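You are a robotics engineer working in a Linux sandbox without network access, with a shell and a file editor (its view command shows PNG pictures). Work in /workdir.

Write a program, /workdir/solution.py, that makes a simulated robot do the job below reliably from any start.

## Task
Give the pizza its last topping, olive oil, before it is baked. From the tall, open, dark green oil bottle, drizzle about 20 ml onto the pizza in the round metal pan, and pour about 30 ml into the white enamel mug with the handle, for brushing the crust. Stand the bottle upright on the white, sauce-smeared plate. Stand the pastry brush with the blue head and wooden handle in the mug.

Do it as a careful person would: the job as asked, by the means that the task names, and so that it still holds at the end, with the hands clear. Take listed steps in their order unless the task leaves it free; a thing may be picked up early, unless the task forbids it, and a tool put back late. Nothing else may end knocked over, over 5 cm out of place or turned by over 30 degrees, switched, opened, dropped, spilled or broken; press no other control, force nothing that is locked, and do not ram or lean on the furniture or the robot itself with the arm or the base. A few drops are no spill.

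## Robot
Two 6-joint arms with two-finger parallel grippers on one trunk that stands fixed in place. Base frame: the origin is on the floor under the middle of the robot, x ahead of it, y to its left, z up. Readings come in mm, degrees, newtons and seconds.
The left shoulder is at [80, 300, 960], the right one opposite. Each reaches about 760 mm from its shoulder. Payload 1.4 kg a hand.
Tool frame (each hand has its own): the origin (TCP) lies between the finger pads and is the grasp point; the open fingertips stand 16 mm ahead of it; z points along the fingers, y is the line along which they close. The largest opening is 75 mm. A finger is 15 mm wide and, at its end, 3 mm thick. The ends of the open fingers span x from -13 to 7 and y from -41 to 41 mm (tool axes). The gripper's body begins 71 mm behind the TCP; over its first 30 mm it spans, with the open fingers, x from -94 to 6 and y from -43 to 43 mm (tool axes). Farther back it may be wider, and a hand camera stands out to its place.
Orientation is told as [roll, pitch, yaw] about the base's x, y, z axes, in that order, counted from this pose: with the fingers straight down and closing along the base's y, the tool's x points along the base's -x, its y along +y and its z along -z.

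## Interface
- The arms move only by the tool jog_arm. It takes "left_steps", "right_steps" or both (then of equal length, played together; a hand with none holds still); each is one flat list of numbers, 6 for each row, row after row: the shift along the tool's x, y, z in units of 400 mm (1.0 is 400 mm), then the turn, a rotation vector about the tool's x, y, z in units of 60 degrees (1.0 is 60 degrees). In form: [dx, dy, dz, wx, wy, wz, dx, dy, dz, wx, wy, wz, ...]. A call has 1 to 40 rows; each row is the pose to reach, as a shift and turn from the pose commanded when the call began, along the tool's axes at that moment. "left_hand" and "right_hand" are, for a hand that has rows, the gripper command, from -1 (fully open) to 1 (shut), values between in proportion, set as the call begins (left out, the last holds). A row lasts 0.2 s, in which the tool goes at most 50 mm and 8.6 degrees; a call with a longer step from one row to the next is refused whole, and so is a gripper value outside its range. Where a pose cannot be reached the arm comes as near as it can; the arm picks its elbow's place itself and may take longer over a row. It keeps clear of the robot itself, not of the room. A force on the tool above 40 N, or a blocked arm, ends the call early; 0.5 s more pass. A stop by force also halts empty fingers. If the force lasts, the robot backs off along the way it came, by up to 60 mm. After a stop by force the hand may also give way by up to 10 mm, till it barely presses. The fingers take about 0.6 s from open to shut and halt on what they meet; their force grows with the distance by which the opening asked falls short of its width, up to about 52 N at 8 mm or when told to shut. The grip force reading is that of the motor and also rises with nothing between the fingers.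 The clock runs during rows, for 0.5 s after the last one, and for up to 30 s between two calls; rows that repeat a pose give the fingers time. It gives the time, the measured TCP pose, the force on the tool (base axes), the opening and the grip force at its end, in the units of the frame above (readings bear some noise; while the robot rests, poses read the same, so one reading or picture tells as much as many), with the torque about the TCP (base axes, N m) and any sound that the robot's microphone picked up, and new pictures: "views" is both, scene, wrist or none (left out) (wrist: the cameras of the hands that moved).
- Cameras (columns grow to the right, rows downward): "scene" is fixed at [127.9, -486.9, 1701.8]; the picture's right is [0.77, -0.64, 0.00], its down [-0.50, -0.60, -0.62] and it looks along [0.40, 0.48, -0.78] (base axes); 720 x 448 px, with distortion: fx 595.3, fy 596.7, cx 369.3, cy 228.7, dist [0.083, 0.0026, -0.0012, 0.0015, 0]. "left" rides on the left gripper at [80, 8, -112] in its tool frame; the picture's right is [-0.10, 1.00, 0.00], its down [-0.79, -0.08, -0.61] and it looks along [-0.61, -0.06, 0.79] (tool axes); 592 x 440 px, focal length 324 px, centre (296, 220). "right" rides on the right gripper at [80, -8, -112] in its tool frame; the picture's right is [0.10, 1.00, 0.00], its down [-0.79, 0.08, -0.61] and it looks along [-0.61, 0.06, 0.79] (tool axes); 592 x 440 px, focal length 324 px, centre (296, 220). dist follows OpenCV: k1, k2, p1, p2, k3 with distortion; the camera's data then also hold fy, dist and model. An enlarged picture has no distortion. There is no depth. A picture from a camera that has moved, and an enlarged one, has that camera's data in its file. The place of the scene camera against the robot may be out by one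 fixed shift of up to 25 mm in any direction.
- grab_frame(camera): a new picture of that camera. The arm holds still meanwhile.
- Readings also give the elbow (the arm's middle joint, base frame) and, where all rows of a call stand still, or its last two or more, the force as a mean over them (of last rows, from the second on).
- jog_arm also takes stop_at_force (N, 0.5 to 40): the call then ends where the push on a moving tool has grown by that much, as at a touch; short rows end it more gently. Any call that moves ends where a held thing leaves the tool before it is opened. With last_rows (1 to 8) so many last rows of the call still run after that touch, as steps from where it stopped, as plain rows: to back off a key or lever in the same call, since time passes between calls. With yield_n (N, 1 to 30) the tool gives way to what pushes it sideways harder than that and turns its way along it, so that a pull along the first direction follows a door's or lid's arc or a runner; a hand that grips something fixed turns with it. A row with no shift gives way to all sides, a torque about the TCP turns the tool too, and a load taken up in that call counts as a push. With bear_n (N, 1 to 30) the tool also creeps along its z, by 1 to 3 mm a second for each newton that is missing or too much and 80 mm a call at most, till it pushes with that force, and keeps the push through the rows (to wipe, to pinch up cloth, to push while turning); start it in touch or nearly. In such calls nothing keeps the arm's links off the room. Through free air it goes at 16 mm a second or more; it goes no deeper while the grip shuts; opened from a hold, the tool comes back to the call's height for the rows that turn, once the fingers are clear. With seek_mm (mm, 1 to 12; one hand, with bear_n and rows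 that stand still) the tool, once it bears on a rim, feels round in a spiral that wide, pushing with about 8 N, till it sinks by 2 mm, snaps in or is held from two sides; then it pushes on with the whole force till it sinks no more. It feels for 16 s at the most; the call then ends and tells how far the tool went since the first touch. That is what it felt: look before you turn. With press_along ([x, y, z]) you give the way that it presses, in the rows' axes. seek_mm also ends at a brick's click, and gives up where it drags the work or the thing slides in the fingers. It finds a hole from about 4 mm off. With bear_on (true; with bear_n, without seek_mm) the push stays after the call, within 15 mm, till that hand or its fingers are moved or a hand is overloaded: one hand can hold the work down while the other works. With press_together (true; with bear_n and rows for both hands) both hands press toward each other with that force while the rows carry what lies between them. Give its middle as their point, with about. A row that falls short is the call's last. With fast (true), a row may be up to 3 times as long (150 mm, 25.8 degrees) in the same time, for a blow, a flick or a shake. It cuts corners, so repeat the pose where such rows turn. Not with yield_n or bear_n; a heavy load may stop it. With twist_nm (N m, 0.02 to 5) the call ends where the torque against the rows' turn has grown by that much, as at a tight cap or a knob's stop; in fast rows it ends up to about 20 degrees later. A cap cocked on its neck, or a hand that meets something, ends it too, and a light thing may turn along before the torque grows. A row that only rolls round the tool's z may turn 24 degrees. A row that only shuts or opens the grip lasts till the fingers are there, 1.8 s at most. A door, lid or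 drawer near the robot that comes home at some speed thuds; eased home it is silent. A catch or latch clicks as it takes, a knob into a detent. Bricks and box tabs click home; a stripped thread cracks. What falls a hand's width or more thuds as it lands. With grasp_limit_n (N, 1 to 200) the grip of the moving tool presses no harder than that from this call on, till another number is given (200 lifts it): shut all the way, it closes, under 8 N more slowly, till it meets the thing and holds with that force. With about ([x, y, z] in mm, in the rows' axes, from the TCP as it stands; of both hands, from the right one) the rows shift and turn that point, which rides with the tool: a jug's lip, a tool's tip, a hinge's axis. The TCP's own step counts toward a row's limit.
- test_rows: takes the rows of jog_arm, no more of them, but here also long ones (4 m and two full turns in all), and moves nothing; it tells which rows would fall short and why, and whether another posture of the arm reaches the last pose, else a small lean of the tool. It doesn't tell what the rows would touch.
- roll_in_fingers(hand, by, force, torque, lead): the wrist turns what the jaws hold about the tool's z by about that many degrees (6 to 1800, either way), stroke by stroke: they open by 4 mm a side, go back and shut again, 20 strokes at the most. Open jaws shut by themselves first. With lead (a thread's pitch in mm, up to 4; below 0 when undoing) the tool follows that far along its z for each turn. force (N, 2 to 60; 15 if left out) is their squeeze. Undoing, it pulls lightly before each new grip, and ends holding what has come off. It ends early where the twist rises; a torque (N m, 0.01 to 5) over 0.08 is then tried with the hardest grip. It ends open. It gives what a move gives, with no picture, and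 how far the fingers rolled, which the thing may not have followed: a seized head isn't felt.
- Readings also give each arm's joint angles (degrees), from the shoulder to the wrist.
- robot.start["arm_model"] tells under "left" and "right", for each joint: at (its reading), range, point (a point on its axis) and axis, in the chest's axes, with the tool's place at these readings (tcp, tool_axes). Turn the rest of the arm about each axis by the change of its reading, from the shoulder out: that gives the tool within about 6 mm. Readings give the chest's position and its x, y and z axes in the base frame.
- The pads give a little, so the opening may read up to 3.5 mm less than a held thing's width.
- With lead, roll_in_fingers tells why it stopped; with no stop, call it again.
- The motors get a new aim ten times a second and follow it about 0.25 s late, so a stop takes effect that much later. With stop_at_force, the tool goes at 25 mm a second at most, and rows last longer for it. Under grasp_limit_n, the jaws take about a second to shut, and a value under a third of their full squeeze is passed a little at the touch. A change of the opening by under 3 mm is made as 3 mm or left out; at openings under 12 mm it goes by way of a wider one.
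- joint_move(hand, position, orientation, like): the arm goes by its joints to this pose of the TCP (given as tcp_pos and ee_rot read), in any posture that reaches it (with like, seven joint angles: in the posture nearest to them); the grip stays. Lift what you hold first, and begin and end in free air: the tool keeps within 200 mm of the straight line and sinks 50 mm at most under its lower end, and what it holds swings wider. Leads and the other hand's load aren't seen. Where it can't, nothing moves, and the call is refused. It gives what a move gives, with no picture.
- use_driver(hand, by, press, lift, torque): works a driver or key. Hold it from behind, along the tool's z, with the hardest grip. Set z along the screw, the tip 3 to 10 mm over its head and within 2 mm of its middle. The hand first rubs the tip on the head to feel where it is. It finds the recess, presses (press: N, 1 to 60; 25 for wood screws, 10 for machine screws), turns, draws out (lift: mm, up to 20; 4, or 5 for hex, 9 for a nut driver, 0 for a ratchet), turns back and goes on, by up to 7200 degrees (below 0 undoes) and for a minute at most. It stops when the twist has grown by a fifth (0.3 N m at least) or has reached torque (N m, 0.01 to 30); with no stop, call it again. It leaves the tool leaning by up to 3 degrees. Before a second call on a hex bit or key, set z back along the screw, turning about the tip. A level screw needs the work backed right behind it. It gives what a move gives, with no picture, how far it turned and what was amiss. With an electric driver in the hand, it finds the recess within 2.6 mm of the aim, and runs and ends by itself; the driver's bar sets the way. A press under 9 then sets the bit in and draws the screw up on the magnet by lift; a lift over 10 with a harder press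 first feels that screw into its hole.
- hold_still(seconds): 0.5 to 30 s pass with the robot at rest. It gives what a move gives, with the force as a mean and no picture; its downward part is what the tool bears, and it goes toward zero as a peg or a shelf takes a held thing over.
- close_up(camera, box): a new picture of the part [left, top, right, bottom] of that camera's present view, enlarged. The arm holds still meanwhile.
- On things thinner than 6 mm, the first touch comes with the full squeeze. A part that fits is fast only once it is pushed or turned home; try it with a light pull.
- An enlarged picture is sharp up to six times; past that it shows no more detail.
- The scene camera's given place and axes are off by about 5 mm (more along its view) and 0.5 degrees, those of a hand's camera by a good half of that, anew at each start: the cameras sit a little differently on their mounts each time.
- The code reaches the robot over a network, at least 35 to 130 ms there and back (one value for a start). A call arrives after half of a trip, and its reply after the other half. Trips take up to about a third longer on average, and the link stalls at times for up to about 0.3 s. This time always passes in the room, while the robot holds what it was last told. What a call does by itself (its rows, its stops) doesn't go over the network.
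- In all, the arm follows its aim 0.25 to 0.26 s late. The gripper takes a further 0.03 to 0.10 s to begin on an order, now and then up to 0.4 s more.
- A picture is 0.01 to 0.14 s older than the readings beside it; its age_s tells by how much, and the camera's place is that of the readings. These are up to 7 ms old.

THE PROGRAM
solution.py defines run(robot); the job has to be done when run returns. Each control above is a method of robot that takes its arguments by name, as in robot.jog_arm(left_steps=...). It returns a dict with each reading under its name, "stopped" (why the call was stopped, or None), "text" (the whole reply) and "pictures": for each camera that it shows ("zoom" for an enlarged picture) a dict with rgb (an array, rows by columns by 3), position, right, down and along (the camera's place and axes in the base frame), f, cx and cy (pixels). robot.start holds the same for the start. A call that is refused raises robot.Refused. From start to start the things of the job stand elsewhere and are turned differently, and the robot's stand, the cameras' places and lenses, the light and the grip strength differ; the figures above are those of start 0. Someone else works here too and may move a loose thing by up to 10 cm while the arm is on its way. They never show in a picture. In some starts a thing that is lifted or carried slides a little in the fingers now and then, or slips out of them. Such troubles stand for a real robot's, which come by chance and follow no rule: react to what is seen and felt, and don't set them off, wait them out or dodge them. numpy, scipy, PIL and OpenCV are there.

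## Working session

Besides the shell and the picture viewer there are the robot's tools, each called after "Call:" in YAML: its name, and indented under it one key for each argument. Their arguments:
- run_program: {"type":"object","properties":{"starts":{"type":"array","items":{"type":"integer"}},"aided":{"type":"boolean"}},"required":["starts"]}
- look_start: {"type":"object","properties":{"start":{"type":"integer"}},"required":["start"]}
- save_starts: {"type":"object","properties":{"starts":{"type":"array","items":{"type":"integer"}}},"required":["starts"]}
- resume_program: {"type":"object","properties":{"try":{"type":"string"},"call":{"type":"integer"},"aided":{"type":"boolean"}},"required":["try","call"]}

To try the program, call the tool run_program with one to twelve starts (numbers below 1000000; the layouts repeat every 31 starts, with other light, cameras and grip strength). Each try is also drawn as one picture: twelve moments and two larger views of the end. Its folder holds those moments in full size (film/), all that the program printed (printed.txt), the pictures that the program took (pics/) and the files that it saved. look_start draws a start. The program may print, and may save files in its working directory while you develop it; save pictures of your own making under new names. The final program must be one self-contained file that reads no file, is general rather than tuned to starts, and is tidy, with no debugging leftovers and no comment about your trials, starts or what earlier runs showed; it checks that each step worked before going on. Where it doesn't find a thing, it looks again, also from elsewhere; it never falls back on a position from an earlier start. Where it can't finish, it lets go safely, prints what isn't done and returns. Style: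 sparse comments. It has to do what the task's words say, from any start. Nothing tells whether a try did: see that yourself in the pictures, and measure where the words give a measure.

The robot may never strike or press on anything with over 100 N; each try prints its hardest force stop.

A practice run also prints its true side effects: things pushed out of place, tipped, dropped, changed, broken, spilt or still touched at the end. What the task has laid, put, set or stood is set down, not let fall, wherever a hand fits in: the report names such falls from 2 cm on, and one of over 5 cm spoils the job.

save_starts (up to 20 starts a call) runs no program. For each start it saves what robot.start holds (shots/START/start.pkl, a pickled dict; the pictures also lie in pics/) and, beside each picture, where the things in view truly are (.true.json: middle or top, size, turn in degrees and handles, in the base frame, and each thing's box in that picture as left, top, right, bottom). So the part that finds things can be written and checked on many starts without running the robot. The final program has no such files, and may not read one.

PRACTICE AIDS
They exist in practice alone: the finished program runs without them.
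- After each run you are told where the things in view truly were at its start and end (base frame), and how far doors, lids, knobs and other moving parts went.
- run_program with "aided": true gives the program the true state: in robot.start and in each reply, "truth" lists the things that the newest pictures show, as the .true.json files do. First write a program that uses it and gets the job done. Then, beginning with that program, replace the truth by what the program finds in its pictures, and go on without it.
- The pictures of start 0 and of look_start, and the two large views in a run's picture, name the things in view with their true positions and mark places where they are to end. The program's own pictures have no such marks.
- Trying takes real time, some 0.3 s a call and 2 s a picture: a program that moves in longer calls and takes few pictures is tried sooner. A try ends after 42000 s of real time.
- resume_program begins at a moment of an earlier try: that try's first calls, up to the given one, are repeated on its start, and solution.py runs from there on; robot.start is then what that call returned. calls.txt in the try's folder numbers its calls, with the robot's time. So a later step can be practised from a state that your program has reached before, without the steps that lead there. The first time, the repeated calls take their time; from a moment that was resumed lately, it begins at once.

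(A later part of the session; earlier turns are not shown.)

```bash
cd /workdir; cat src/bench.py src/job.py
```

```text
HIGH, LOW = 80.0, 38.0
MIDDLE, HALF = (560.0, 100.0), 620.0
THINGS = ("pan", "plate", "mug", "bottle", "brush")
POSTS = (("pan", 185.0, 46.0), ("plate", 101.0, 20.0), ("mug", 46.0, 80.0), ("mug", 78.0, 70.0),
         ("bottle", 39.0, 205.0), ("bottle", 16.0, 290.0))
# For each thing: the height to look at, and the camera's wished rise and distance.
SIGHTS = {"pan": (44.0, (50.0, 12.0), (480.0, 60.0)), "plate": (15.0, (45.0, 12.0), (400.0, 70.0)),
          "mug": (70.0, (50.0, 12.0), (340.0, 60.0)), "bottle": (140.0, (22.0, 9.0), (450.0, 50.0)),
          "brush": (5.0, (60.0, 12.0), (380.0, 60.0))}


class Bench:
    """Both arms, and the poses of the things that stand on the table."""

    def __init__(self, robot):
        self.arms = [Arm(robot, hand) for hand in SIDE]
        self.table, self.at, self.clutter = None, {}, None

    def other(self, arm):
        return self.arms[arm is self.arms[0]]

    def space(self, arm, floor=HIGH, without=(), alone=False, also=(), gap=None):
        posts = [[*self.at[name][:2, 3], radius, self.table + top] for name, radius, top in POSTS
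                 if name in self.at and name not in without]
        other = self.other(arm)
        spheres = [np.reshape(also, (-1, 4))] + ([] if alone else [other.spheres(other.aim)])
        return Space(arm, self.table + floor, posts, np.vstack(spheres), gap)

    def travel(self, arm, goal):
        """Go through free air to these joint angles; a held bottle stays upright."""
        other, loaded = self.other(arm), arm.weight > 2.0
        axis = unit(arm.held[-1, :3] - arm.held[0, :3]) if loaded else None
        upright = lambda q: not loaded or fk(arm.hand, q)[2, :3] @ axis > 0.93
        path = self.space(arm).route(arm.aim, goal, allowed=upright)
        if path is None and not len(other.held) and abs(other.aim - REST).max() > 1.0:
            self.travel(other, REST)
            path = self.space(arm).route(arm.aim, goal, allowed=upright)
        if path is None:
            raise Failure(f"no free way for the {arm.hand} arm")
        arm.follow(path, speed=0.7 if loaded else 1.0, rest=1)

    def watch(self, eye, target, rise, far, headings=None, busy=(), seed=0):
        """Bring a camera to see the target, clear of the joint angles (busy) that the other arm will have."""
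        other = self.other(eye)
        taken = [other.spheres(q) for q in busy] or [other.spheres(other.aim)]
        hidden = [sphere for sphere in taken[-1] if np.linalg.norm(sphere[:3] - target) > sphere[3] + 25.0]
        if "bottle" in self.at and np.linalg.norm((self.at["bottle"][:3, 3] - target)[:2]) > 60.0:
            hidden += list(np.c_[apply(self.at["bottle"], BOTTLE_BALLS[:, :3]), BOTTLE_BALLS[:, 3] + 20.0])
        space = self.space(eye, also=np.vstack(taken))
        for q in itertools.islice(viewpoints(space, target, rise, far, headings, hidden, seed), 0, 12, 3):
            path = self.space(eye).route(eye.aim, q)
            if path:
                eye.follow(path, rest=1)
                return True
        return False

    def picture(self, eye, target, zoom=1.0):
        view, other = eye.look(target, zoom), self.other(eye)
        view.hide(other.spheres(other.aim), apply(inv(view.T), target)[2])
        return view

    def sight(self, name):
        return np.array([*self.at[name][:2, 3], self.table + SIGHTS[name][0]])

    def recognise(self, name, views, half, middle=None):
        """The thing's pose within half (mm) of the middle, or else of its last place; None if it is not seen."""
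        middle = np.array([*(self.at[name][:2, 3] if middle is None else middle), self.table])
        if name == "brush":
            found, score = find_brush(views, middle, half)
            return found if score > 0.2 else None
        if name == "bottle":
            near = half < 30.0
            found, score = fit_bottle(views, self.at[name], half, (-8.0, 0.0, 8.0)) if near else find_bottle(views, middle, half)
            return found if score > 0.28 else None
        feet = [foot for foot, _ in rim_candidates(name, views, middle, half, 3)] + [middle] * (half < 30.0)
        foot, share = max((fit_rim(name, views, foot, 0.5) for foot in feet), key=lambda fit: fit[1])
        return shifted(foot) if share > 0.42 else None

    def round_of_views(self, arms, poses, go):
        views = []
        for arm, q in itertools.product(arms, poses):
            go(arm, q)
            views.append(arm.look())
        return views

    def survey(self):
        """Look over the table, calibrate both arms on what they see and find the things."""
        for arm in self.arms:
            rise(arm, 1085.0)
        for arm in sorted(self.arms, key=lambda arm: -abs(arm.told[1, 3])):
            arm.follow([REST])
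        views = []
        for poses in (SURVEY, SURVEY_AGAIN):
            views += self.round_of_views(self.arms, poses, lambda arm, q: arm.follow([q], rest=1))
            self.table = calibrate(self.arms, views, MIDDLE, HALF)
            for arm in self.arms:
                arm.aim = arm.joints()
            found = {name: self.recognise(name, views, HALF, MIDDLE) for name in THINGS}
            self.at = {name: T for name, T in found.items() if T is not None}
            if len(self.at) == len(THINGS):
                self.clutter = clutter_map(views, np.array([*MIDDLE, self.table]), HALF)
                return
        raise Failure("did not find the " + ", ".join(name for name in THINGS if name not in self.at))

    def locate(self, name):
        """Find a thing anew near its last place, from more and more sides."""
        views, target = [], self.sight(name)
        eyes = sorted((arm for arm in self.arms if not len(arm.held)), key=lambda arm: np.linalg.norm(shoulder_of(arm.hand) - target))
        _, up, far = SIGHTS[name]
        for n in range(6):
            eye = eyes[n % len(eyes)]
            wish = ([n * 137.0], 45.0) if views else None
            if self.watch(eye, target, up, (far[0] + 30.0 + 15.0 * n, far[1]), wish, seed=n):
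                views.append(self.picture(eye, target))
                found = self.recognise(name, views[-3:], 140.0 + 30.0 * n) if len(views) > (name == "bottle") else None
                if found is not None:
                    self.at[name] = found
                    return
        raise Failure(f"lost sight of the {name}")

    def still_there(self, name, eyes, planned, within):
        """Look again; keeps what is seen and tells whether the plan still holds."""
        found = self.recognise(name, [self.picture(eye, self.sight(name)) for eye in eyes], 12.0)
        if found is None or np.linalg.norm((found - planned)[:2, 3]) > within or angle(found, planned) > 12.0:
            return False
        self.at[name] = found
        return True

    def reach(self, arm, name, steps, gap=75.0):
        """Go through the steps (tool poses in the thing's frame), looking before each; False if the thing has moved."""
        planned, other = self.at[name], self.other(arm)
        goals = [arm.solve(planned @ step)[0] for step in steps]
        eyes = [arm]
        if name == "bottle":
            ahead = (planned @ steps[-1])[:3, 2]
            sides = [math.degrees(math.atan2(ahead[1], ahead[0])) + turn for turn in (-75.0, 75.0)]
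            if abs(arm.aim - REST).max() > 1.0:
                self.travel(arm, REST)
            eyes += [other] * self.watch(other, self.sight(name), *SIGHTS[name][1:], (sides, 25.0), goals)
        self.travel(arm, goals[0])
        for k, step in enumerate(steps[1:]):
            if not self.still_there(name, eyes, planned, 14.0):
                self.withdraw(arm, [planned @ back for back in steps[:k + 1]])
                self.locate(name)
                return False
            if gap < 75.0 and k == len(steps) - 2:
                arm.open(gap)
            arm.glide(self.at[name] @ step, speed=0.4)
            if name == "bottle" or k < len(steps) - 2:
                arm.settle()
        return True

    def withdraw(self, arm, poses):
        """Back along the poses from the last to the first, keeping the offset that the tool has from the last."""
        offset = arm.pose_at(arm.aim) @ inv(poses[-1])
        path = [arm.solve(offset @ T)[0] for T in poses[-2::-1]]
        if path and all(q is not None for q in path):
            arm.follow(path, speed=0.5)


BOTTLE_WEIGHT, BOTTLE_CENTRE, PLATE_WELL = 8.9, 108.0, 9.0
NOTHING = np.zeros((0, 4))


class Job(Bench):
    def __init__(self, robot):
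        super().__init__(robot)
        # The arm with the bottle, the bottle's pose in its tool (x is the way of approach), and its turn to the labels.
        self.holder, self.inside, self.labels = None, None, None

    def grasp(self, arm, narrowest, widest):
        arm.open(0.0, rows=6)
        if narrowest < arm.gap < widest:
            return True
        arm.open(75.0)
        return False

    def lift_bottle(self, arm, inside, by):
        del self.at["bottle"]
        arm.aim = arm.joints()
        arm.hold(inside, BOTTLE_BALLS, BOTTLE_WEIGHT, BOTTLE_CENTRE)
        arm.glide(shifted(by * UP) @ arm.pose_at(arm.aim), speed=0.25, ease=6)
        arm.weigh()

    def stand_bottle(self, arm, inside, T):
        """Lower the bottle until it stands, near the tool pose T, hand its weight over and let go."""
        arm.glide(shifted(9.0 * UP) @ T, speed=0.3)
        arm.settle()
        for depth in np.arange(-3.0, 34.0, 4.0):
            arm.glide(shifted(-depth * UP) @ T, speed=0.2, ease=2)
            if arm.miss()[2] < -6.0:
                break
        else:
            raise Failure("found nothing under the bottle")
        T = shifted((arm.tool()[2, 3] - T[2, 3]) * UP) @ T
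        arm.hold(inside, NOTHING, 0.0, 0.0)
        arm.glide(T, speed=0.2, ease=6)
        arm.settle(tries=2)
        self.at["bottle"] = arm.tool() @ inside
        arm.open(75.0, rows=5)

    def later_worth(self, arm, grip):
        """How well both pours and the landing go with this grip."""
        space = self.space(arm, LOW, ["bottle"], alone=True)
        with holding(arm, inv(grip), BOTTLE_BALLS, BOTTLE_WEIGHT, BOTTLE_CENTRE):
            value = worth(choose(landing_options(space, apply(self.at["plate"], PLATE_WELL * UP), inv(grip)))) + 0.15
            for name in ("pan", "mug"):
                if value > -0.5:
                    value = min(value, worth(choose(tipping_options(space, name, self.at[name][:3, 3], inv(grip), 84.0))) + 0.3)
        return value

    def take_bottle(self):
        for attempt in range(7):
            grips = [(arm, side_grip(pitch)) for arm in self.arms for pitch in (12.0, 16.0, 20.0, 23.0)]
            grips = [(arm, grip, value) for arm, grip in grips for value in [self.later_worth(arm, grip)] if value > -0.5]
            if not grips:
                raise Failure("no arm reaches the pizza, the mug and the plate with the bottle")

            def best_grasp(B):
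                found = [(choose(grasp_options(self.space(arm, LOW, ["bottle"], alone=True), B, grip)), arm, grip, value)
                         for arm, grip, value in grips]
                return max(((min(worth(way), value) + 0.1 * (worth(way) + value), arm, grip, way) for way, arm, grip, value in found),
                           key=lambda option: option[0])

            value, arm, grip, way = best_grasp(self.at["bottle"])
            if (way is None or way[0] < 0.15) and attempt < 4 and self.shift_bottle(lambda B: best_grasp(B)[0] - max(0.0, value)):
                continue
            if way is None:
                break
            steps, face = way[1]
            if self.reach(arm, "bottle", steps):
                if self.grasp(arm, 55.0, 67.0):
                    self.holder, self.inside, self.labels = arm, inv(grip), inv(face)
                    self.lift_bottle(arm, self.inside, 100.0)
                    return
                self.withdraw(arm, steps_at(self.at["bottle"], steps))
                self.locate("bottle")
        raise Failure("could not take the bottle")

    def free_places(self, name, outline, moves):
        """(cost, pose) of places for a thing, by the clutter under its outline where it does not lie already."""
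        start = self.at[name]
        posts = np.array([[*self.at[other][:2, 3], radius] for other, radius, _ in POSTS if other != name and other in self.at])
        for dx, dy, turn in moves:
            goal = shifted([dx, dy, 0.0]) @ start @ standing([0, 0, 0, turn])
            points = apply(goal, outline)
            if (np.linalg.norm(points[:, None, :2] - posts[:, :2], axis=2) > posts[:, 2]).all():
                new = np.linalg.norm(points[:, None] - apply(start, outline), axis=2).min(1) > 8.0
                yield 1.5 * (self.clutter(points) * new).mean() + math.hypot(dx, dy) / 500.0 + abs(turn) / 600.0, goal

    def shift(self, name, places, grips, benefit, gap):
        """Take a thing that lies badly for its use, and choose a better place: (arm, steps, goal), or None."""
        start, options = self.at[name], []
        for arm in self.arms:
            space = self.space(arm, LOW, [name], alone=True, gap=gap)
            usable = [(cost, steps) for cost, steps in grips if ease(space, steps_at(start, steps)) > 0.0]
            for cost, goal in places if usable else ():
                carry = functools.cache(functools.partial(lambda *what: choose(carry_options(*what)), space, start, goal, usable))
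                rate = lambda enough, carry=carry, goal=goal: min(worth(carry()), benefit(goal)) if worth(carry()) > enough else -1.0
                options.append((cost, rate, (arm, carry, goal)))
        best = choose(options)
        return best and (best[1][0], best[1][1]()[1], best[1][2])

    def shift_bottle(self, benefit):
        outline = np.vstack([ring(np.zeros(3), radius, 6 * k + 1) for k, radius in enumerate((0.0, 16.0, 32.0, 48.0))])
        moves = itertools.product(range(-60, 121, 30), range(-120, 121, 30), (0.0, -22.0, 22.0, -45.0, 45.0))
        plan = self.shift("bottle", list(self.free_places("bottle", outline, moves)), list(neck_grips()), benefit, None)
        if not plan:
            return False
        arm, steps, goal = plan
        if self.reach(arm, "bottle", steps):
            if self.grasp(arm, 20.0, 34.0):
                self.lift_bottle(arm, inv(steps[-1]), CARRY)
                arm.glide(shifted(CARRY * UP) @ goal @ steps[-1], speed=0.3)
                self.stand_bottle(arm, inv(steps[-1]), goal @ steps[-1])
            self.withdraw(arm, steps_at(self.at["bottle"], steps))
        return True

    def hover(self, arm, name, plan):
        """Bring a held thing to the first of the tool poses that plan() gives, with the other camera on the vessel."""
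        eye = self.other(arm)
        for _ in range(4):
            planned, way = self.at[name], plan()
            if way is None:
                raise Failure(f"the {name} is out of reach")
            goals = [arm.solve(T)[0] for T in way[1][0]]
            watching = self.watch(eye, self.sight(name), *SIGHTS[name][1:], None, goals[::-1])
            self.travel(arm, goals[0])
            if not watching:
                self.locate(name)
            if self.still_there(name, [eye], planned, 15.0):
                return plan()[1] if np.linalg.norm((self.at[name] - planned)[:2, 3]) > 4.0 else way[1]
            self.locate(name)
        raise Failure(f"the {name} does not stay in its place")

    def put_bottle(self):
        arm = self.holder
        plan = lambda: choose(landing_options(self.space(arm, LOW, alone=True), apply(self.at["plate"], PLATE_WELL * UP), self.inside))
        down, out = self.hover(arm, "plate", plan)
        arm.follow([arm.solve(T)[0] for T in down[:2]], speed=0.4)
        self.stand_bottle(arm, self.inside, down[-1])
        self.at["bottle"] = self.at["bottle"] @ self.labels
        self.holder = None
        self.withdraw(arm, out)

    def take_brush(self):
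        """Gives the arm that holds the brush and the brush's pose in its tool."""
        for attempt in range(7):
            options = []
            for arm in self.arms:
                spaces = self.space(arm, LOW, alone=True, gap=BRUSH_GAP), self.space(arm, LOW, alone=True)
                for cost, steps in brush_grips((-58.0, -25.0), (0.0, -15.0, 15.0, -30.0, -42.0), (0.0, -14.0, 14.0)):
                    into = functools.cache(functools.partial(
                        lambda *what: worth(choose(mug_options(*what))), spaces[1], self.at["mug"][:3, 3], inv(steps[-1])))
                    options.append((cost, spaces[0], into, (arm, steps)))

            def best_grasp(K):
                def rate(space, into, steps, enough):
                    value = ease(space, steps_at(K, steps), enough)
                    return min(value, into()) if value > 0.0 else value
                return choose((cost, functools.partial(rate, space, into, way[1]), way) for cost, space, into, way in options)

            way = best_grasp(self.at["brush"])
            if worth(way) < 0.05 and attempt < 5 and self.shift_brush(lambda K: worth(best_grasp(K)) - max(0.0, worth(way))):
                continue
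            if way is None:
                break
            arm, steps = way[1]
            if self.pick_brush(arm, steps):
                self.withdraw(arm, steps_at(self.at.pop("brush"), steps))
                return arm, inv(steps[-1])
        raise Failure("could not take the brush")

    def pick_brush(self, arm, steps):
        if not self.reach(arm, "brush", steps, BRUSH_GAP):
            return False
        for depth in np.arange(4.0, 21.0, 4.0):
            arm.glide(shifted(-depth * UP) @ self.at["brush"] @ steps[-1], speed=0.2, ease=2)
            if arm.miss()[2] < -4.0:
                break
        if self.grasp(arm, 8.0, 24.0):
            arm.hold(inv(steps[-1]), BRUSH_BALLS, 0.0, 0.0)
            return True
        self.withdraw(arm, steps_at(self.at["brush"], steps))
        self.locate("brush")
        return False

    def shift_brush(self, benefit):
        outline = np.array([[u, v, 0.0] for u in range(-110, 111, 10) for v in (-24, -12, 0, 12, 24)])
        moves = itertools.product(range(-180, 61, 30), range(-90, 91, 30), range(-90, 91, 30))
        grips = list(brush_grips((15.0, -15.0), range(-45, 46, 15), range(-30, 31, 15)))
        plan = self.shift("brush", list(self.free_places("brush", outline, moves)), grips, benefit, BRUSH_GAP)
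        if not plan:
            return False
        arm, steps, goal = plan
        if self.pick_brush(arm, steps):
            for T, rise in ((self.at["brush"], CARRY), (goal, CARRY), (goal, -2.0)):
                arm.glide(shifted(rise * UP) @ T @ steps[-1], speed=0.4)
            self.at["brush"] = goal
            arm.hold(np.eye(4), NOTHING, 0.0, 0.0)
            arm.open(BRUSH_GAP)
            self.withdraw(arm, steps_at(goal, steps))
            arm.open(75.0)
        return True

    def put_brush(self):
        arm, inside = self.take_brush()

        def plan():
            with holding(arm, inside, NOTHING, 0.0):
                return choose(mug_options(self.space(arm, LOW, alone=True), self.at["mug"][:3, 3], inside))

        poses, _ = self.hover(arm, "mug", plan)
        arm.glide(poses[0])
        arm.settle()
        arm.glide(poses[1], speed=0.4)
        arm.settle()
        arm.glide(poses[2], speed=0.3)
        arm.settle(2.5, 2)
        arm.hold(inside, NOTHING, 0.0, 0.0)
        arm.open(50.0, rows=6)
        arm.glide(poses[3], speed=0.4)
```

```bash
cd /workdir; cat src/dbg.py src/x5.py off.py t27.py t30.py; ls runs; ls runs/011_start0
```

```text
import pickle, time as _time
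np.set_printoptions(precision=1, suppress=True, linewidth=170)
REC = {'views': [], 'notes': []}
LOGF = open('log.txt', 'w')
def log(*a):
    print(*a, file=LOGF); LOGF.flush()
def note(tag, **k):
    REC['notes'].append((tag, len(REC['views']), k))
_look = Arm.look
def _traced(self, *a, **k):
    import sys
    v = _look(self, *a, **k)
    v.n = len(REC['views']); f = sys._getframe(1); names = []
    while f and len(names) < 4:
        names.append(f.f_code.co_name); f = f.f_back
    REC['views'].append(dict(v=v, by=names, clock=self.clock, truth=REC.get('truth')))
    return v
Arm.look = _traced
class Spy:
    def __init__(s, robot): s.r = robot; s.start = robot.start; s.Refused = robot.Refused; s.n = 0; REC['truth0'] = REC['truth'] = robot.start.get('truth'); REC['calls'] = []
    def __getattr__(s, n):
        f = getattr(s.r, n)
        def g(**k):
            r = f(**k); s.n += 1
            if r.get('truth'): REC['truth'] = r['truth']
            REC['calls'].append((n, k, {a: b for a, b in r.items() if a != 'pictures'}))
            return r
        return g
def dump(arms):
    out = dict(REC); out['views'] = []
    for e in REC['views']:
        v = e['v']
        out['views'].append(dict(hand=v.arm.hand, q=v.q, told=v.told, T=v.T, f=v.f, centre=v.centre, by=e['by'], clock=e['clock'], truth=e['truth'], sig=v.rgb[::97, ::89].copy()))
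    out['error'] = {a.hand: a.error for a in arms}; out['mount'] = {a.hand: a.mount for a in arms}
    pickle.dump(out, open('rec.pkl', 'wb'))


def traced(cls, name, show=lambda a, r: r):
    f = getattr(cls, name) if isinstance(cls, type) else globals()[name]
    def g(*a, **k):
        t = _time.time(); r = f(*a, **k); log(name, show(a, r), 'n%d t%.1f' % (len(REC['views']), _time.time() - t)); return r
    if isinstance(cls, type): setattr(cls, name, g)
    else: globals()[name] = g
pz = lambda T: None if T is None else np.r_[T[:3, 3], math.degrees(math.atan2(T[1, 0], T[0, 0]))]
traced(None, 'fit_bottle', lambda a, r: (pz(r[0]), round(r[1], 2)))
traced(None, 'find_brush', lambda a, r: (pz(r[0]), round(r[1], 2)))
traced(None, 'fit_rim', lambda a, r: (a[0], r[0], round(r[1], 2)))
traced(Bench, 'recognise', lambda a, r: (a[1], pz(r)))
traced(Bench, 'watch', lambda a, r: (a[1].hand, r, a[1].aim))
traced(Arm, 'settle', lambda a, r: (a[0].hand, a[0].clock, a[0].tool()[:3, 3], a[0].miss(), a[0].aim - a[0].joints()))
traced(Arm, 'glide', lambda a, r: (a[0].hand, a[0].clock, a[0].tool()[:3, 3], a[0].miss()))
traced(Arm, 'open', lambda a, r: (a[0].hand, a[0].clock, a[0].gap, a[0].miss()))
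traced(Arm, 'weigh', lambda a, r: a[0].weight)


class X(Job):
    def gauge(self):
        arm = self.holder; eye = self.other(arm); s = SIDE[arm.hand]
        B = standing([480.0, 0.0, self.table + 110.0, 65.0 * s]); q = arm.solve(B @ inv(self.inside))[0]
        target = apply(B, 150.0 * UP)
        self.watch(eye, target, (25.0, 3.0), (260.0, 25.0), ([110.0 * s], 6.0), [q])
        self.travel(arm, q); arm.settle(); eye.settle(); arm.weigh()
        note('gauge', B=arm.tool() @ self.inside @ self.labels, tool=arm.tool())
        eye.look(); eye.look(apply(B, 130.0 * UP), 2.0); eye.look(apply(B, 170.0 * UP), 3.5); eye.look(apply(B, 170.0 * UP), 3.5)

    def pour(self, name, extra, hold):
        arm = self.holder; eye = self.other(arm)
        tip = choose(tipping_options(self.space(arm, LOW, alone=True), name, self.at[name][:3, 3], self.inside, 82.0))[1]
        q = lambda *stage: arm.solve(tip.at(*stage) @ inv(self.inside))[0]
        busy = [q(t) for t in (0.0, 30.0, 60.0)] + [q(85.0, p) for p in (1.57, 3.14, -1.57, 0.0)]
        self.watch(eye, tip.spot - 30.0 * UP, (20.0, 6.0), (320.0, 40.0), ([tip.heading], 45.0), busy)
        self.travel(arm, q(0.0))
        self.picture(eye, tip.spot)
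        arm.follow([q(t) for t in np.arange(5.0, 71.0, 5.0)], speed=0.7); arm.settle()
        self.picture(eye, tip.spot)
        tilt, phase, seen = 70.0, 0.0, 0
        while tilt < 95.0 and seen < extra + hold:
            tilt += 1.0 if tilt < 74 else 0.4 if seen < extra else 0.0
            if seen and name == 'pan' and SWEEP: phase += 0.4
            arm.follow([q(tilt, phase)], speed=0.3, ease=2 if phase else 1)
            B = arm.tool() @ self.inside
            lip = apply(B, TALL * UP) - 12.0 * UP
            v = eye.look(lip - 15.0 * UP, 4.0); w = stream_width(v, lip)
            seen += bool(seen or w > 0.4)
            real = math.degrees(math.acos(B[2, 2]))
            note('pour', name=name, B=B, lip=lip, tilt=tilt, real=real, w=w, clock=eye.clock, spin=tip.spin)
            log('pour', name, '%.2f cmd %.1f real %.2f w %.2f' % (eye.clock, tilt, real, w), lip)
            if seen == 3: eye.look()
        arm.follow([q(tilt - 7.0, phase)], ease=1); eye.look(lip - 15.0 * UP, 4.0); log('back', eye.clock)
        arm.follow([q(t, phase * t / 70.0 if 0 else phase) for t in np.arange(70.0, 59.0, -5.0)] + [q(t) for t in np.arange(60.0, -1.0, -5.0)], speed=0.7)


def run(robot):
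    global SWEEP
    robot = Spy(robot); job = X(robot)
    SWEEP = robot.start['right_tcp_pos'][0] > 0
    try:
        job.survey(); log('table', job.table, {n: pz(T) for n, T in job.at.items()})
        job.take_bottle(); job.gauge()
        job.pour('pan', 2, 10); job.gauge()
        job.pour('mug', 3, 10); job.gauge()
        job.put_bottle()
        eye = job.arms[0]; job.watch(eye, job.sight('mug'), (55.0, 5.0), (250.0, 30.0)); eye.look(job.sight('mug') - 40 * UP, 2.0)
        job.put_brush()
        for a in job.arms: job.travel(a, REST)
    except Failure as e:
        print('FAIL', e)
    finally:
        dump(job.arms)
"""Offline access to recorded tries."""
import sys,glob,pickle,json,os,types,time
import numpy as np,cv2
from mont import mont
np.set_printoptions(precision=1,suppress=True,linewidth=170)
def build(*names):
    m=types.ModuleType('sol'); src=''.join(open(f'/workdir/src/{n}.py').read() for n in names if os.path.exists(f'/workdir/src/{n}.py'))
    open('/tmp/sol_off.py','w').write(src); exec(compile(src,'/tmp/sol_off.py','exec'),m.__dict__); return m
S=build('kin','arm','calib','plan','find','moves','oil','bench','job')
def truth(i):
    th={}
    for c in ('left','right','scene'):
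        for t in json.load(open(f'/workdir/shots/{i%31}/pics/000_{c}.true.json'))['things']: th[t['name']]=t
    return th
class FakeRobot:
    def __init__(s,i=0): s.start=pickle.load(open(f'/workdir/shots/{i}/start.pkl','rb'))
    class Refused(Exception): pass
def arms_of(rec=None,i=0):
    r=FakeRobot(i); A=[S.Arm(r,h) for h in S.SIDE]
    if rec:
        for a in A: a.error=rec['error'][a.hand].copy(); a.mount=rec['mount'][a.hand]
    return A
def load(d,sel=None):
    if not os.path.isdir(d): d=sorted(glob.glob(f'/workdir/runs/*_start{d}'))[-1]
    rec=pickle.load(open(d+'/rec.pkl','rb')); A=arms_of(rec)
    fs=[f for f in sorted(glob.glob(d+'/pics/*.png')) if not os.path.basename(f).startswith('000_')]
    assert len(fs)>=len(rec['views']),(len(fs),len(rec['views']))
    V=[]
    for k,(e,f) in enumerate(zip(rec['views'],fs)):
        if sel and not sel(k,e): V.append(None); continue
        rgb=np.ascontiguousarray(cv2.imread(f)[:,:,::-1]); assert (rgb[::97,::89]==e['sig']).all(),f
        a=A[e['hand']=='right']; T=e['told']; a.read=e['q']
        v=S.View(a,dict(rgb=rgb,f=e['f'],cx=e['centre'][0]+.5,cy=e['centre'][1]+.5,right=T[:3,0],down=T[:3,1],along=T[:3,2],position=T[:3,3]))
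        v.T=e['T']; v.file=f; v.by=e['by']; v.n=k; v.clock=e['clock']; v.truth=e['truth']; V.append(v)
    rec['dir']=d; rec['start']=int(d.split('start')[-1])
    return rec,A,V
def bgr(v): return np.ascontiguousarray(v.rgb[:,:,::-1])
def dots(im,uv,col=(0,0,255),s=1,r=1):
    for u in np.reshape(uv,(-1,2)):
        if np.isfinite(u).all() and abs(u).max()<5e3: cv2.circle(im,(int(round(((u[0]+.5)*s-.5)*8)),int(round(((u[1]+.5)*s-.5)*8))),int(r*8),col,-1,cv2.LINE_AA,3)
    return im
def label(im,t): cv2.putText(im,str(t),(5,18),0,0.55,(0,255,255),1); return im
def show(ims,cols=3,scale=1,name='a'): cv2.imwrite(f'/workdir/v/{name}.png',mont(ims,cols,scale))
def mugc(t):
    a=np.radians(t['yaw']); return np.array(t['centre'][:2])-16*np.array([np.cos(a),np.sin(a)])
"""Kinematic dry run of the job with true poses."""
from t22 import *
import traceback
class Dry:
    def __init__(s,i,w):
        s.w=w; J=s.J=S.Job(FakeRobot(0)); J.table=740.; s.ev=[]; s.low=99; s.t=0
        J.at=dict(pan=S.shifted(w['pan']),plate=S.shifted(w['plate']),mug=S.shifted(w['mug']),bottle=w['B'],brush=w['K'])
        J.clutter=lambda p:np.zeros(len(p))
        J.recognise=lambda n,v,h,m=None:J.at[n]
        J.picture=lambda *a,**k:None
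        for a in J.arms:
            a.aim=S.REST.copy(); a.ordered=a.motors(a.aim)
            def send(orders,a=a,**k):
                a.ordered=orders[-1]; s.t+=.6+.2*len(orders)
                if f'{a.hand}_hand' in k:
                    g=(1-k[f'{a.hand}_hand'])*37.5; z=a.pose_at(a.aim)[2,3]
                    a.gap=g if g>1 else 15 if z<800 else 61 if z<930 else 27
            a.send=send; a.joints=lambda a=a:a.aim; a.tool=lambda a=a:a.pose_at(a.aim); a.weigh=lambda:None; a.settle=lambda *x,**k:None
            a.miss=lambda:np.array([0,0,-9.])
        for n in ('shift_bottle','shift_brush','watch','reach'):
            def wrap(*x,f=getattr(J,n),n=n,**k):
                b=dict(J.at); t=time.time(); r=f(*x,**k)
                if n[0]=='s': m=n[6:]; s.ev.append(f"{n}:{r} {(J.at[m]-b[m])[:2,3].round()} {S.angle(J.at[m],b[m]):.0f} t{time.time()-t:.0f}")
                elif n=='reach':
                    T=x[2][-1]; s.ev.append(f"{x[0].hand[0]}@{T[:3,3].round()[[0,2]]} p{np.degrees(np.arcsin(-T[2,2])):.0f}")
                elif not r: s.ev.append('NOWATCH')
                return r
            setattr(J,n,wrap)
if __name__=='__main__':
  rng=np.random.default_rng(int(sys.argv[1]))
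  for i in [int(a) for a in sys.argv[2:]] or range(31):
    w=world(i)
    if int(sys.argv[1]):
        k=rng.choice(['B','K','K','B','mug','plate'])
        for _ in range(100):
            d=S.rz(rng.uniform(0,360))[:,0]*rng.uniform(50,100); n=S.shifted(d)@w[k] if k in 'BK' else w[k]+d
            R=dict(B=45,K=60,mug=60,plate=100,pan=182); P=lambda v:v[:2,3] if v.ndim==2 else v[:2]
            if all(np.linalg.norm(P(n)-P(w[o]))>R[k]+R[o] for o in R if o!=k) and (i==26 or P(n)[0]>w['pan'][0]-360): w[k]=n; print(k,d[:2].round(),end=' '); break
    D=Dry(i,w); t=time.time()
    try:
        D.J.take_bottle(); D.J.put_bottle(); D.J.put_brush(); [D.J.travel(a,S.REST) for a in D.J.arms]; r='ok'
    except S.Failure as e: r='FAIL '+str(e)
    print(i,r,*D.ev,'sim %.0f cpu %.0f'%(D.t,time.time()-t),sep=' | ',flush=True)
from off import *
ims=[]
for st in sys.argv[1:]:
    rec,A,V=load(st)
    for n,k in [(n,k) for t,n,k in rec['notes'] if t=='gauge']:
        Bl=k['B']; z=k['tool'][:3,2]; q=round(np.degrees(np.arctan2(*(Bl[:3,:3].T@z)[[1,0]]))/90); face=S.standing([0,0,0,90*q]); B=Bl@face; labels=S.inv(face)
        hq=S.ik('right',k['tool'])[0]; sp=S.balls('right',hq,61.5)
        for v in V[n:n+4]: v.hide(sp,S.apply(S.inv(v.T),S.apply(B,[0,0,150]))[2])
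        t=time.time(); C,s=S.fit_held(V[n:n+2],B,labels); D=S.inv(B)@C
        L=np.arange(60,215,.2); o=[]
        for v in V[n+1:n+4]:
            p=S.level_profile(v,C@labels,L); i=p.argmax(); m=abs(L-L[i])<1; far=abs(L-L[i])>2.5
            o.append('%.2f (%.2f/%.2f)'%((p[m]**2@L[m])/(p[m]**2).sum(),p[i],p[far].max()))
        print(st,q,S.apply(D,[0,0,135])-[0,0,135],S.rotvec(D[:3,:3]).round(2),'%.2f t%.1f'%(s,time.time()-t),*o)
        v=V[n+1]; im=bgr(v)*(0.6+0.4*v.free[...,None]); im=im.astype(np.uint8); P,_=S.bottle_edges(S.apply(S.inv(C@labels),v.T[:3,3]))
        dots(im,v.project(S.apply(C@labels,P)),r=1.3); p=S.level_profile(v,C@labels,L); dots(im,v.project(S.apply(C@labels,S.section(L[p.argmax()],3,36))),(255,255,0),r=1.2); ims.append(im)
show([ims[i] for i in (0,1,3,4,6,7)],3,1)
003_start0
004_start0
004_start1
004_start19
004_start3
005_start0
006_start0
007_start0
008_start0
008_start1
008_start19
009_start24
009_start26
009_start9
010_start0
010_start1
010_start19
011_start0
011_start1
011_start19
calls.txt
film
film.png
log.txt
pics
printed.txt
rec.pkl
solution.py
```

```bash
cd /workdir; python t30.py 0 1 19; cat runs/011_start0/printed.txt | tail -30; grep -n "pour" runs/011_start19/log.txt | head -80
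```

```text
0 1 [ 2.  -3.7 -6.2] [0.3 0.1 0.5] 0.29 t1.4 153.07 (0.63/0.18) 153.10 (0.67/0.44) 153.06 (0.67/0.44)
0 1 [-0.5 -3.  -7.6] [-0.1  0.8 -0.2] 0.30 t1.6 112.01 (0.90/0.25) 135.37 (0.58/0.20) 135.38 (0.58/0.20)
0 1 [  1.2  -4.  -15.3] [-0.  -0.2 -0.4] 0.25 t1.5 142.54 (0.17/0.08) 142.46 (0.50/0.17) 142.44 (0.50/0.17)
1 -1 [-2.2 -4.2 -0.5] [ 0.1 -0.8  2.4] 0.33 t1.4 127.93 (0.40/0.37) 127.91 (0.62/0.37) 127.87 (0.62/0.37)
1 -1 [-2.4 -4.5 -1.4] [-0.2 -0.3  2.2] 0.34 t1.7 102.04 (0.88/0.35) 127.63 (0.58/0.17) 127.66 (0.61/0.17)
1 -1 [-2.8 -3.8 -2.3] [-0.3 -0.5  1.8] 0.33 t1.5 128.46 (0.36/0.18) 128.46 (0.60/0.19) 128.46 (0.62/0.18)
19 0 [-3.2 -3.4  0.7] [-0.5  0.1  2.3] 0.35 t1.7 169.82 (0.55/0.07) 169.77 (0.55/0.07) 169.63 (0.53/0.08)
19 0 [-4.  -3.2 -1.5] [-0.3  0.2  1.9] 0.35 t1.6 122.60 (0.64/0.07) 125.73 (0.08/0.07) 125.69 (0.07/0.07)
19 0 [-1.9 -0.2 -1.1] [-0.4 -0.   1.8] 0.35 t1.5 83.22 (0.30/0.07) 137.51 (0.07/0.07) 137.56 (0.07/0.07)
FAIL could not take the brush
43:pour pan 145.60 cmd 71.0 real 70.78 w 0.00 [620.8  19.3 925.8]
44:pour pan 145.60 cmd 72.0 real 71.95 w 0.00 [619.9  21.4 917.3]
45:pour pan 145.60 cmd 73.0 real 72.80 w 0.00 [619.8  22.  914.3]
46:pour pan 145.60 cmd 74.0 real 73.89 w 0.00 [619.9  21.9 908. ]
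47:pour pan 145.60 cmd 74.4 real 74.52 w 0.00 [619.9  22.8 906.9]
48:pour pan 145.60 cmd 74.8 real 74.81 w 0.00 [619.9  23.2 905. ]
49:pour pan 145.60 cmd 75.2 real 75.49 w 0.00 [619.4  23.7 902.7]
50:pour pan 145.60 cmd 75.6 real 75.36 w 0.00 [619.5  23.6 903.3]
51:pour pan 145.60 cmd 76.0 real 75.85 w 0.00 [619.5  24.  900.9]
52:pour pan 145.60 cmd 76.4 real 76.48 w 0.00 [619.4  24.4 899.5]
53:pour pan 145.60 cmd 76.8 real 76.47 w 0.00 [619.   24.4 899.8]
54:pour pan 145.60 cmd 77.2 real 76.90 w 0.00 [619.1  25.2 897. ]
55:pour pan 145.60 cmd 77.6 real 77.49 w 0.00 [618.8  24.8 896. ]
56:pour pan 145.60 cmd 78.0 real 77.93 w 0.00 [619.1  25.3 894.9]
57:pour pan 145.60 cmd 78.4 real 77.93 w 0.00 [619.1  25.5 894.6]
58:pour pan 145.60 cmd 78.8 real 78.61 w 0.00 [618.9  25.5 893.5]
59:pour pan 145.60 cmd 79.2 real 79.19 w 0.00 [619.   25.  892.4]
60:pour pan 145.60 cmd 79.6 real 79.37 w 0.00 [618.7  25.4 890.9]
61:pour pan 145.60 cmd 80.0 real 79.79 w 0.00 [618.7  25.5 892. ]
62:pour pan 145.60 cmd 80.4 real 80.15 w 0.00 [618.9  25.6 889.7]
63:pour pan 145.60 cmd 80.8 real 80.88 w 0.00 [618.3  26.  888.3]
64:pour pan 145.60 cmd 81.2 real 80.88 w 0.00 [618.3  26.  888.3]
65:pour pan 145.60 cmd 81.6 real 81.73 w 0.00 [618.4  26.  882.9]
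66:pour pan 145.60 cmd 82.0 real 81.73 w 0.00 [618.5  25.9 883.1]
67:pour pan 145.60 cmd 82.4 real 82.31 w 0.00 [618.8  25.9 882.9]
68:pour pan 145.60 cmd 82.8 real 82.32 w 0.00 [618.7  26.4 883. ]
69:pour pan 145.60 cmd 83.2 real 83.10 w 0.00 [618.5  26.2 881.3]
70:pour pan 145.60 cmd 83.6 real 83.10 w 0.00 [618.6  26.2 881.3]
71:pour pan 145.60 cmd 84.0 real 83.81 w 0.00 [618.8  26.7 879.1]
72:pour pan 145.60 cmd 84.4 real 84.19 w 0.00 [619.   26.5 878.7]
73:pour pan 145.60 cmd 84.8 real 84.55 w 0.00 [619.   26.3 878. ]
74:pour pan 145.60 cmd 85.2 real 85.11 w 0.15 [618.9  26.4 877.3]
75:pour pan 145.60 cmd 85.6 real 85.66 w 0.15 [619.8  26.2 877.2]
76:pour pan 145.60 cmd 86.0 real 86.21 w 0.38 [619.4  27.1 876.9]
77:pour pan 145.60 cmd 86.4 real 86.21 w 0.38 [619.5  27.1 877.1]
78:pour pan 145.60 cmd 86.8 real 86.94 w 0.45 [620.9  27.2 876.5]
79:pour pan 145.60 cmd 87.2 real 87.28 w 3.00 [611.8  51.5 879.2]
80:pour pan 145.60 cmd 87.2 real 87.31 w 3.90 [607.8  75.  883.5]
81:pour pan 145.60 cmd 87.2 real 87.34 w 2.40 [613.4  95.8 886.2]
82:pour pan 145.60 cmd 87.2 real 87.20 w 0.53 [625.5 110.  891.5]
83:pour pan 145.60 cmd 87.2 real 87.21 w 0.00 [642.8 114.9 895.9]
84:pour pan 145.60 cmd 87.2 real 87.25 w 0.00 [665.2 109.2 899.1]
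85:pour pan 145.60 cmd 87.2 real 87.01 w 0.00 [686.1  92.8 901.2]
86:pour pan 145.60 cmd 87.2 real 87.14 w 0.00 [704.1  68.8 901.2]
87:pour pan 145.60 cmd 87.2 real 87.17 w 0.00 [711.3  40.5 881.5]
88:pour pan 145.60 cmd 87.2 real 87.26 w 0.00 [713.6  16.5 883.8]
89:pour pan 145.60 cmd 87.2 real 87.20 w 0.00 [706.1  -3.1 885.4]
97:pour mug 225.60 cmd 71.0 real 70.38 w 0.00 [375.8  69.5 930. ]
98:pour mug 225.60 cmd 72.0 real 71.31 w 0.00 [375.6  70.1 926.7]
99:pour mug 225.60 cmd 73.0 real 72.24 w 0.00 [375.5  71.2 921.8]
100:pour mug 225.60 cmd 74.0 real 73.43 w 0.00 [375.7  71.9 916.4]
101:pour mug 225.60 cmd 74.4 real 74.13 w 0.00 [374.4  72.4 913.8]
102:pour mug 225.60 cmd 74.8 real 74.13 w 0.00 [374.5  72.6 913. ]
103:pour mug 225.60 cmd 75.2 real 74.84 w 0.00 [375.7  72.2 909.6]
104:pour mug 225.60 cmd 75.6 real 75.17 w 0.00 [374.6  73.3 907.8]
105:pour mug 225.60 cmd 76.0 real 75.50 w 0.00 [374.7  73.  905.8]
106:pour mug 225.60 cmd 76.4 real 75.76 w 0.00 [374.5  73.4 905.5]
107:pour mug 225.60 cmd 76.8 real 76.12 w 0.00 [374.2  73.2 904.5]
108:pour mug 225.60 cmd 77.2 real 76.75 w 0.00 [374.1  72.8 901.8]
109:pour mug 225.60 cmd 77.6 real 77.18 w 0.00 [373.5  73.1 900.6]
110:pour mug 225.60 cmd 78.0 real 77.15 w 0.00 [373.5  73.2 900.6]
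111:pour mug 225.60 cmd 78.4 real 77.46 w 0.00 [373.2  73.4 899.6]
112:pour mug 225.60 cmd 78.8 real 78.15 w 0.00 [372.4  74.2 897.2]
113:pour mug 225.60 cmd 79.2 real 78.59 w 0.00 [372.6  74.7 896. ]
114:pour mug 225.60 cmd 79.6 real 78.97 w 0.00 [372.2  74.6 895.3]
115:pour mug 225.60 cmd 80.0 real 79.38 w 0.00 [371.5  74.6 894.2]
116:pour mug 225.60 cmd 80.4 real 79.83 w 0.00 [371.2  74.6 891.6]
117:pour mug 225.60 cmd 80.8 real 80.34 w 0.00 [370.9  74.9 890.2]
118:pour mug 225.60 cmd 81.2 real 80.34 w 0.00 [371.   74.9 890.1]
119:pour mug 225.60 cmd 81.6 real 80.91 w 0.00 [371.5  75.4 890. ]
120:pour mug 225.60 cmd 82.0 real 81.38 w 0.00 [371.4  75.1 889.2]
121:pour mug 225.60 cmd 82.4 real 81.96 w 0.00 [371.8  75.3 887.1]
122:pour mug 225.60 cmd 82.8 real 82.07 w 0.00 [371.4  75.8 887. ]
123:pour mug 225.60 cmd 83.2 real 82.49 w 0.00 [370.8  75.1 885.9]
124:pour mug 225.60 cmd 83.6 real 83.29 w 0.00 [371.5  75.7 882.7]
125:pour mug 225.60 cmd 84.0 real 83.29 w 0.00 [371.4  75.7 882.7]
126:pour mug 225.60 cmd 84.4 real 83.95 w 0.00 [370.7  75.7 882. ]
127:pour mug 225.60 cmd 84.8 real 84.36 w 0.00 [370.5  76.  881.3]
128:pour mug 225.60 cmd 85.2 real 84.36 w 0.00 [370.6  75.8 881.3]
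129:pour mug 225.60 cmd 85.6 real 85.17 w 0.00 [370.   76.1 878.7]
```

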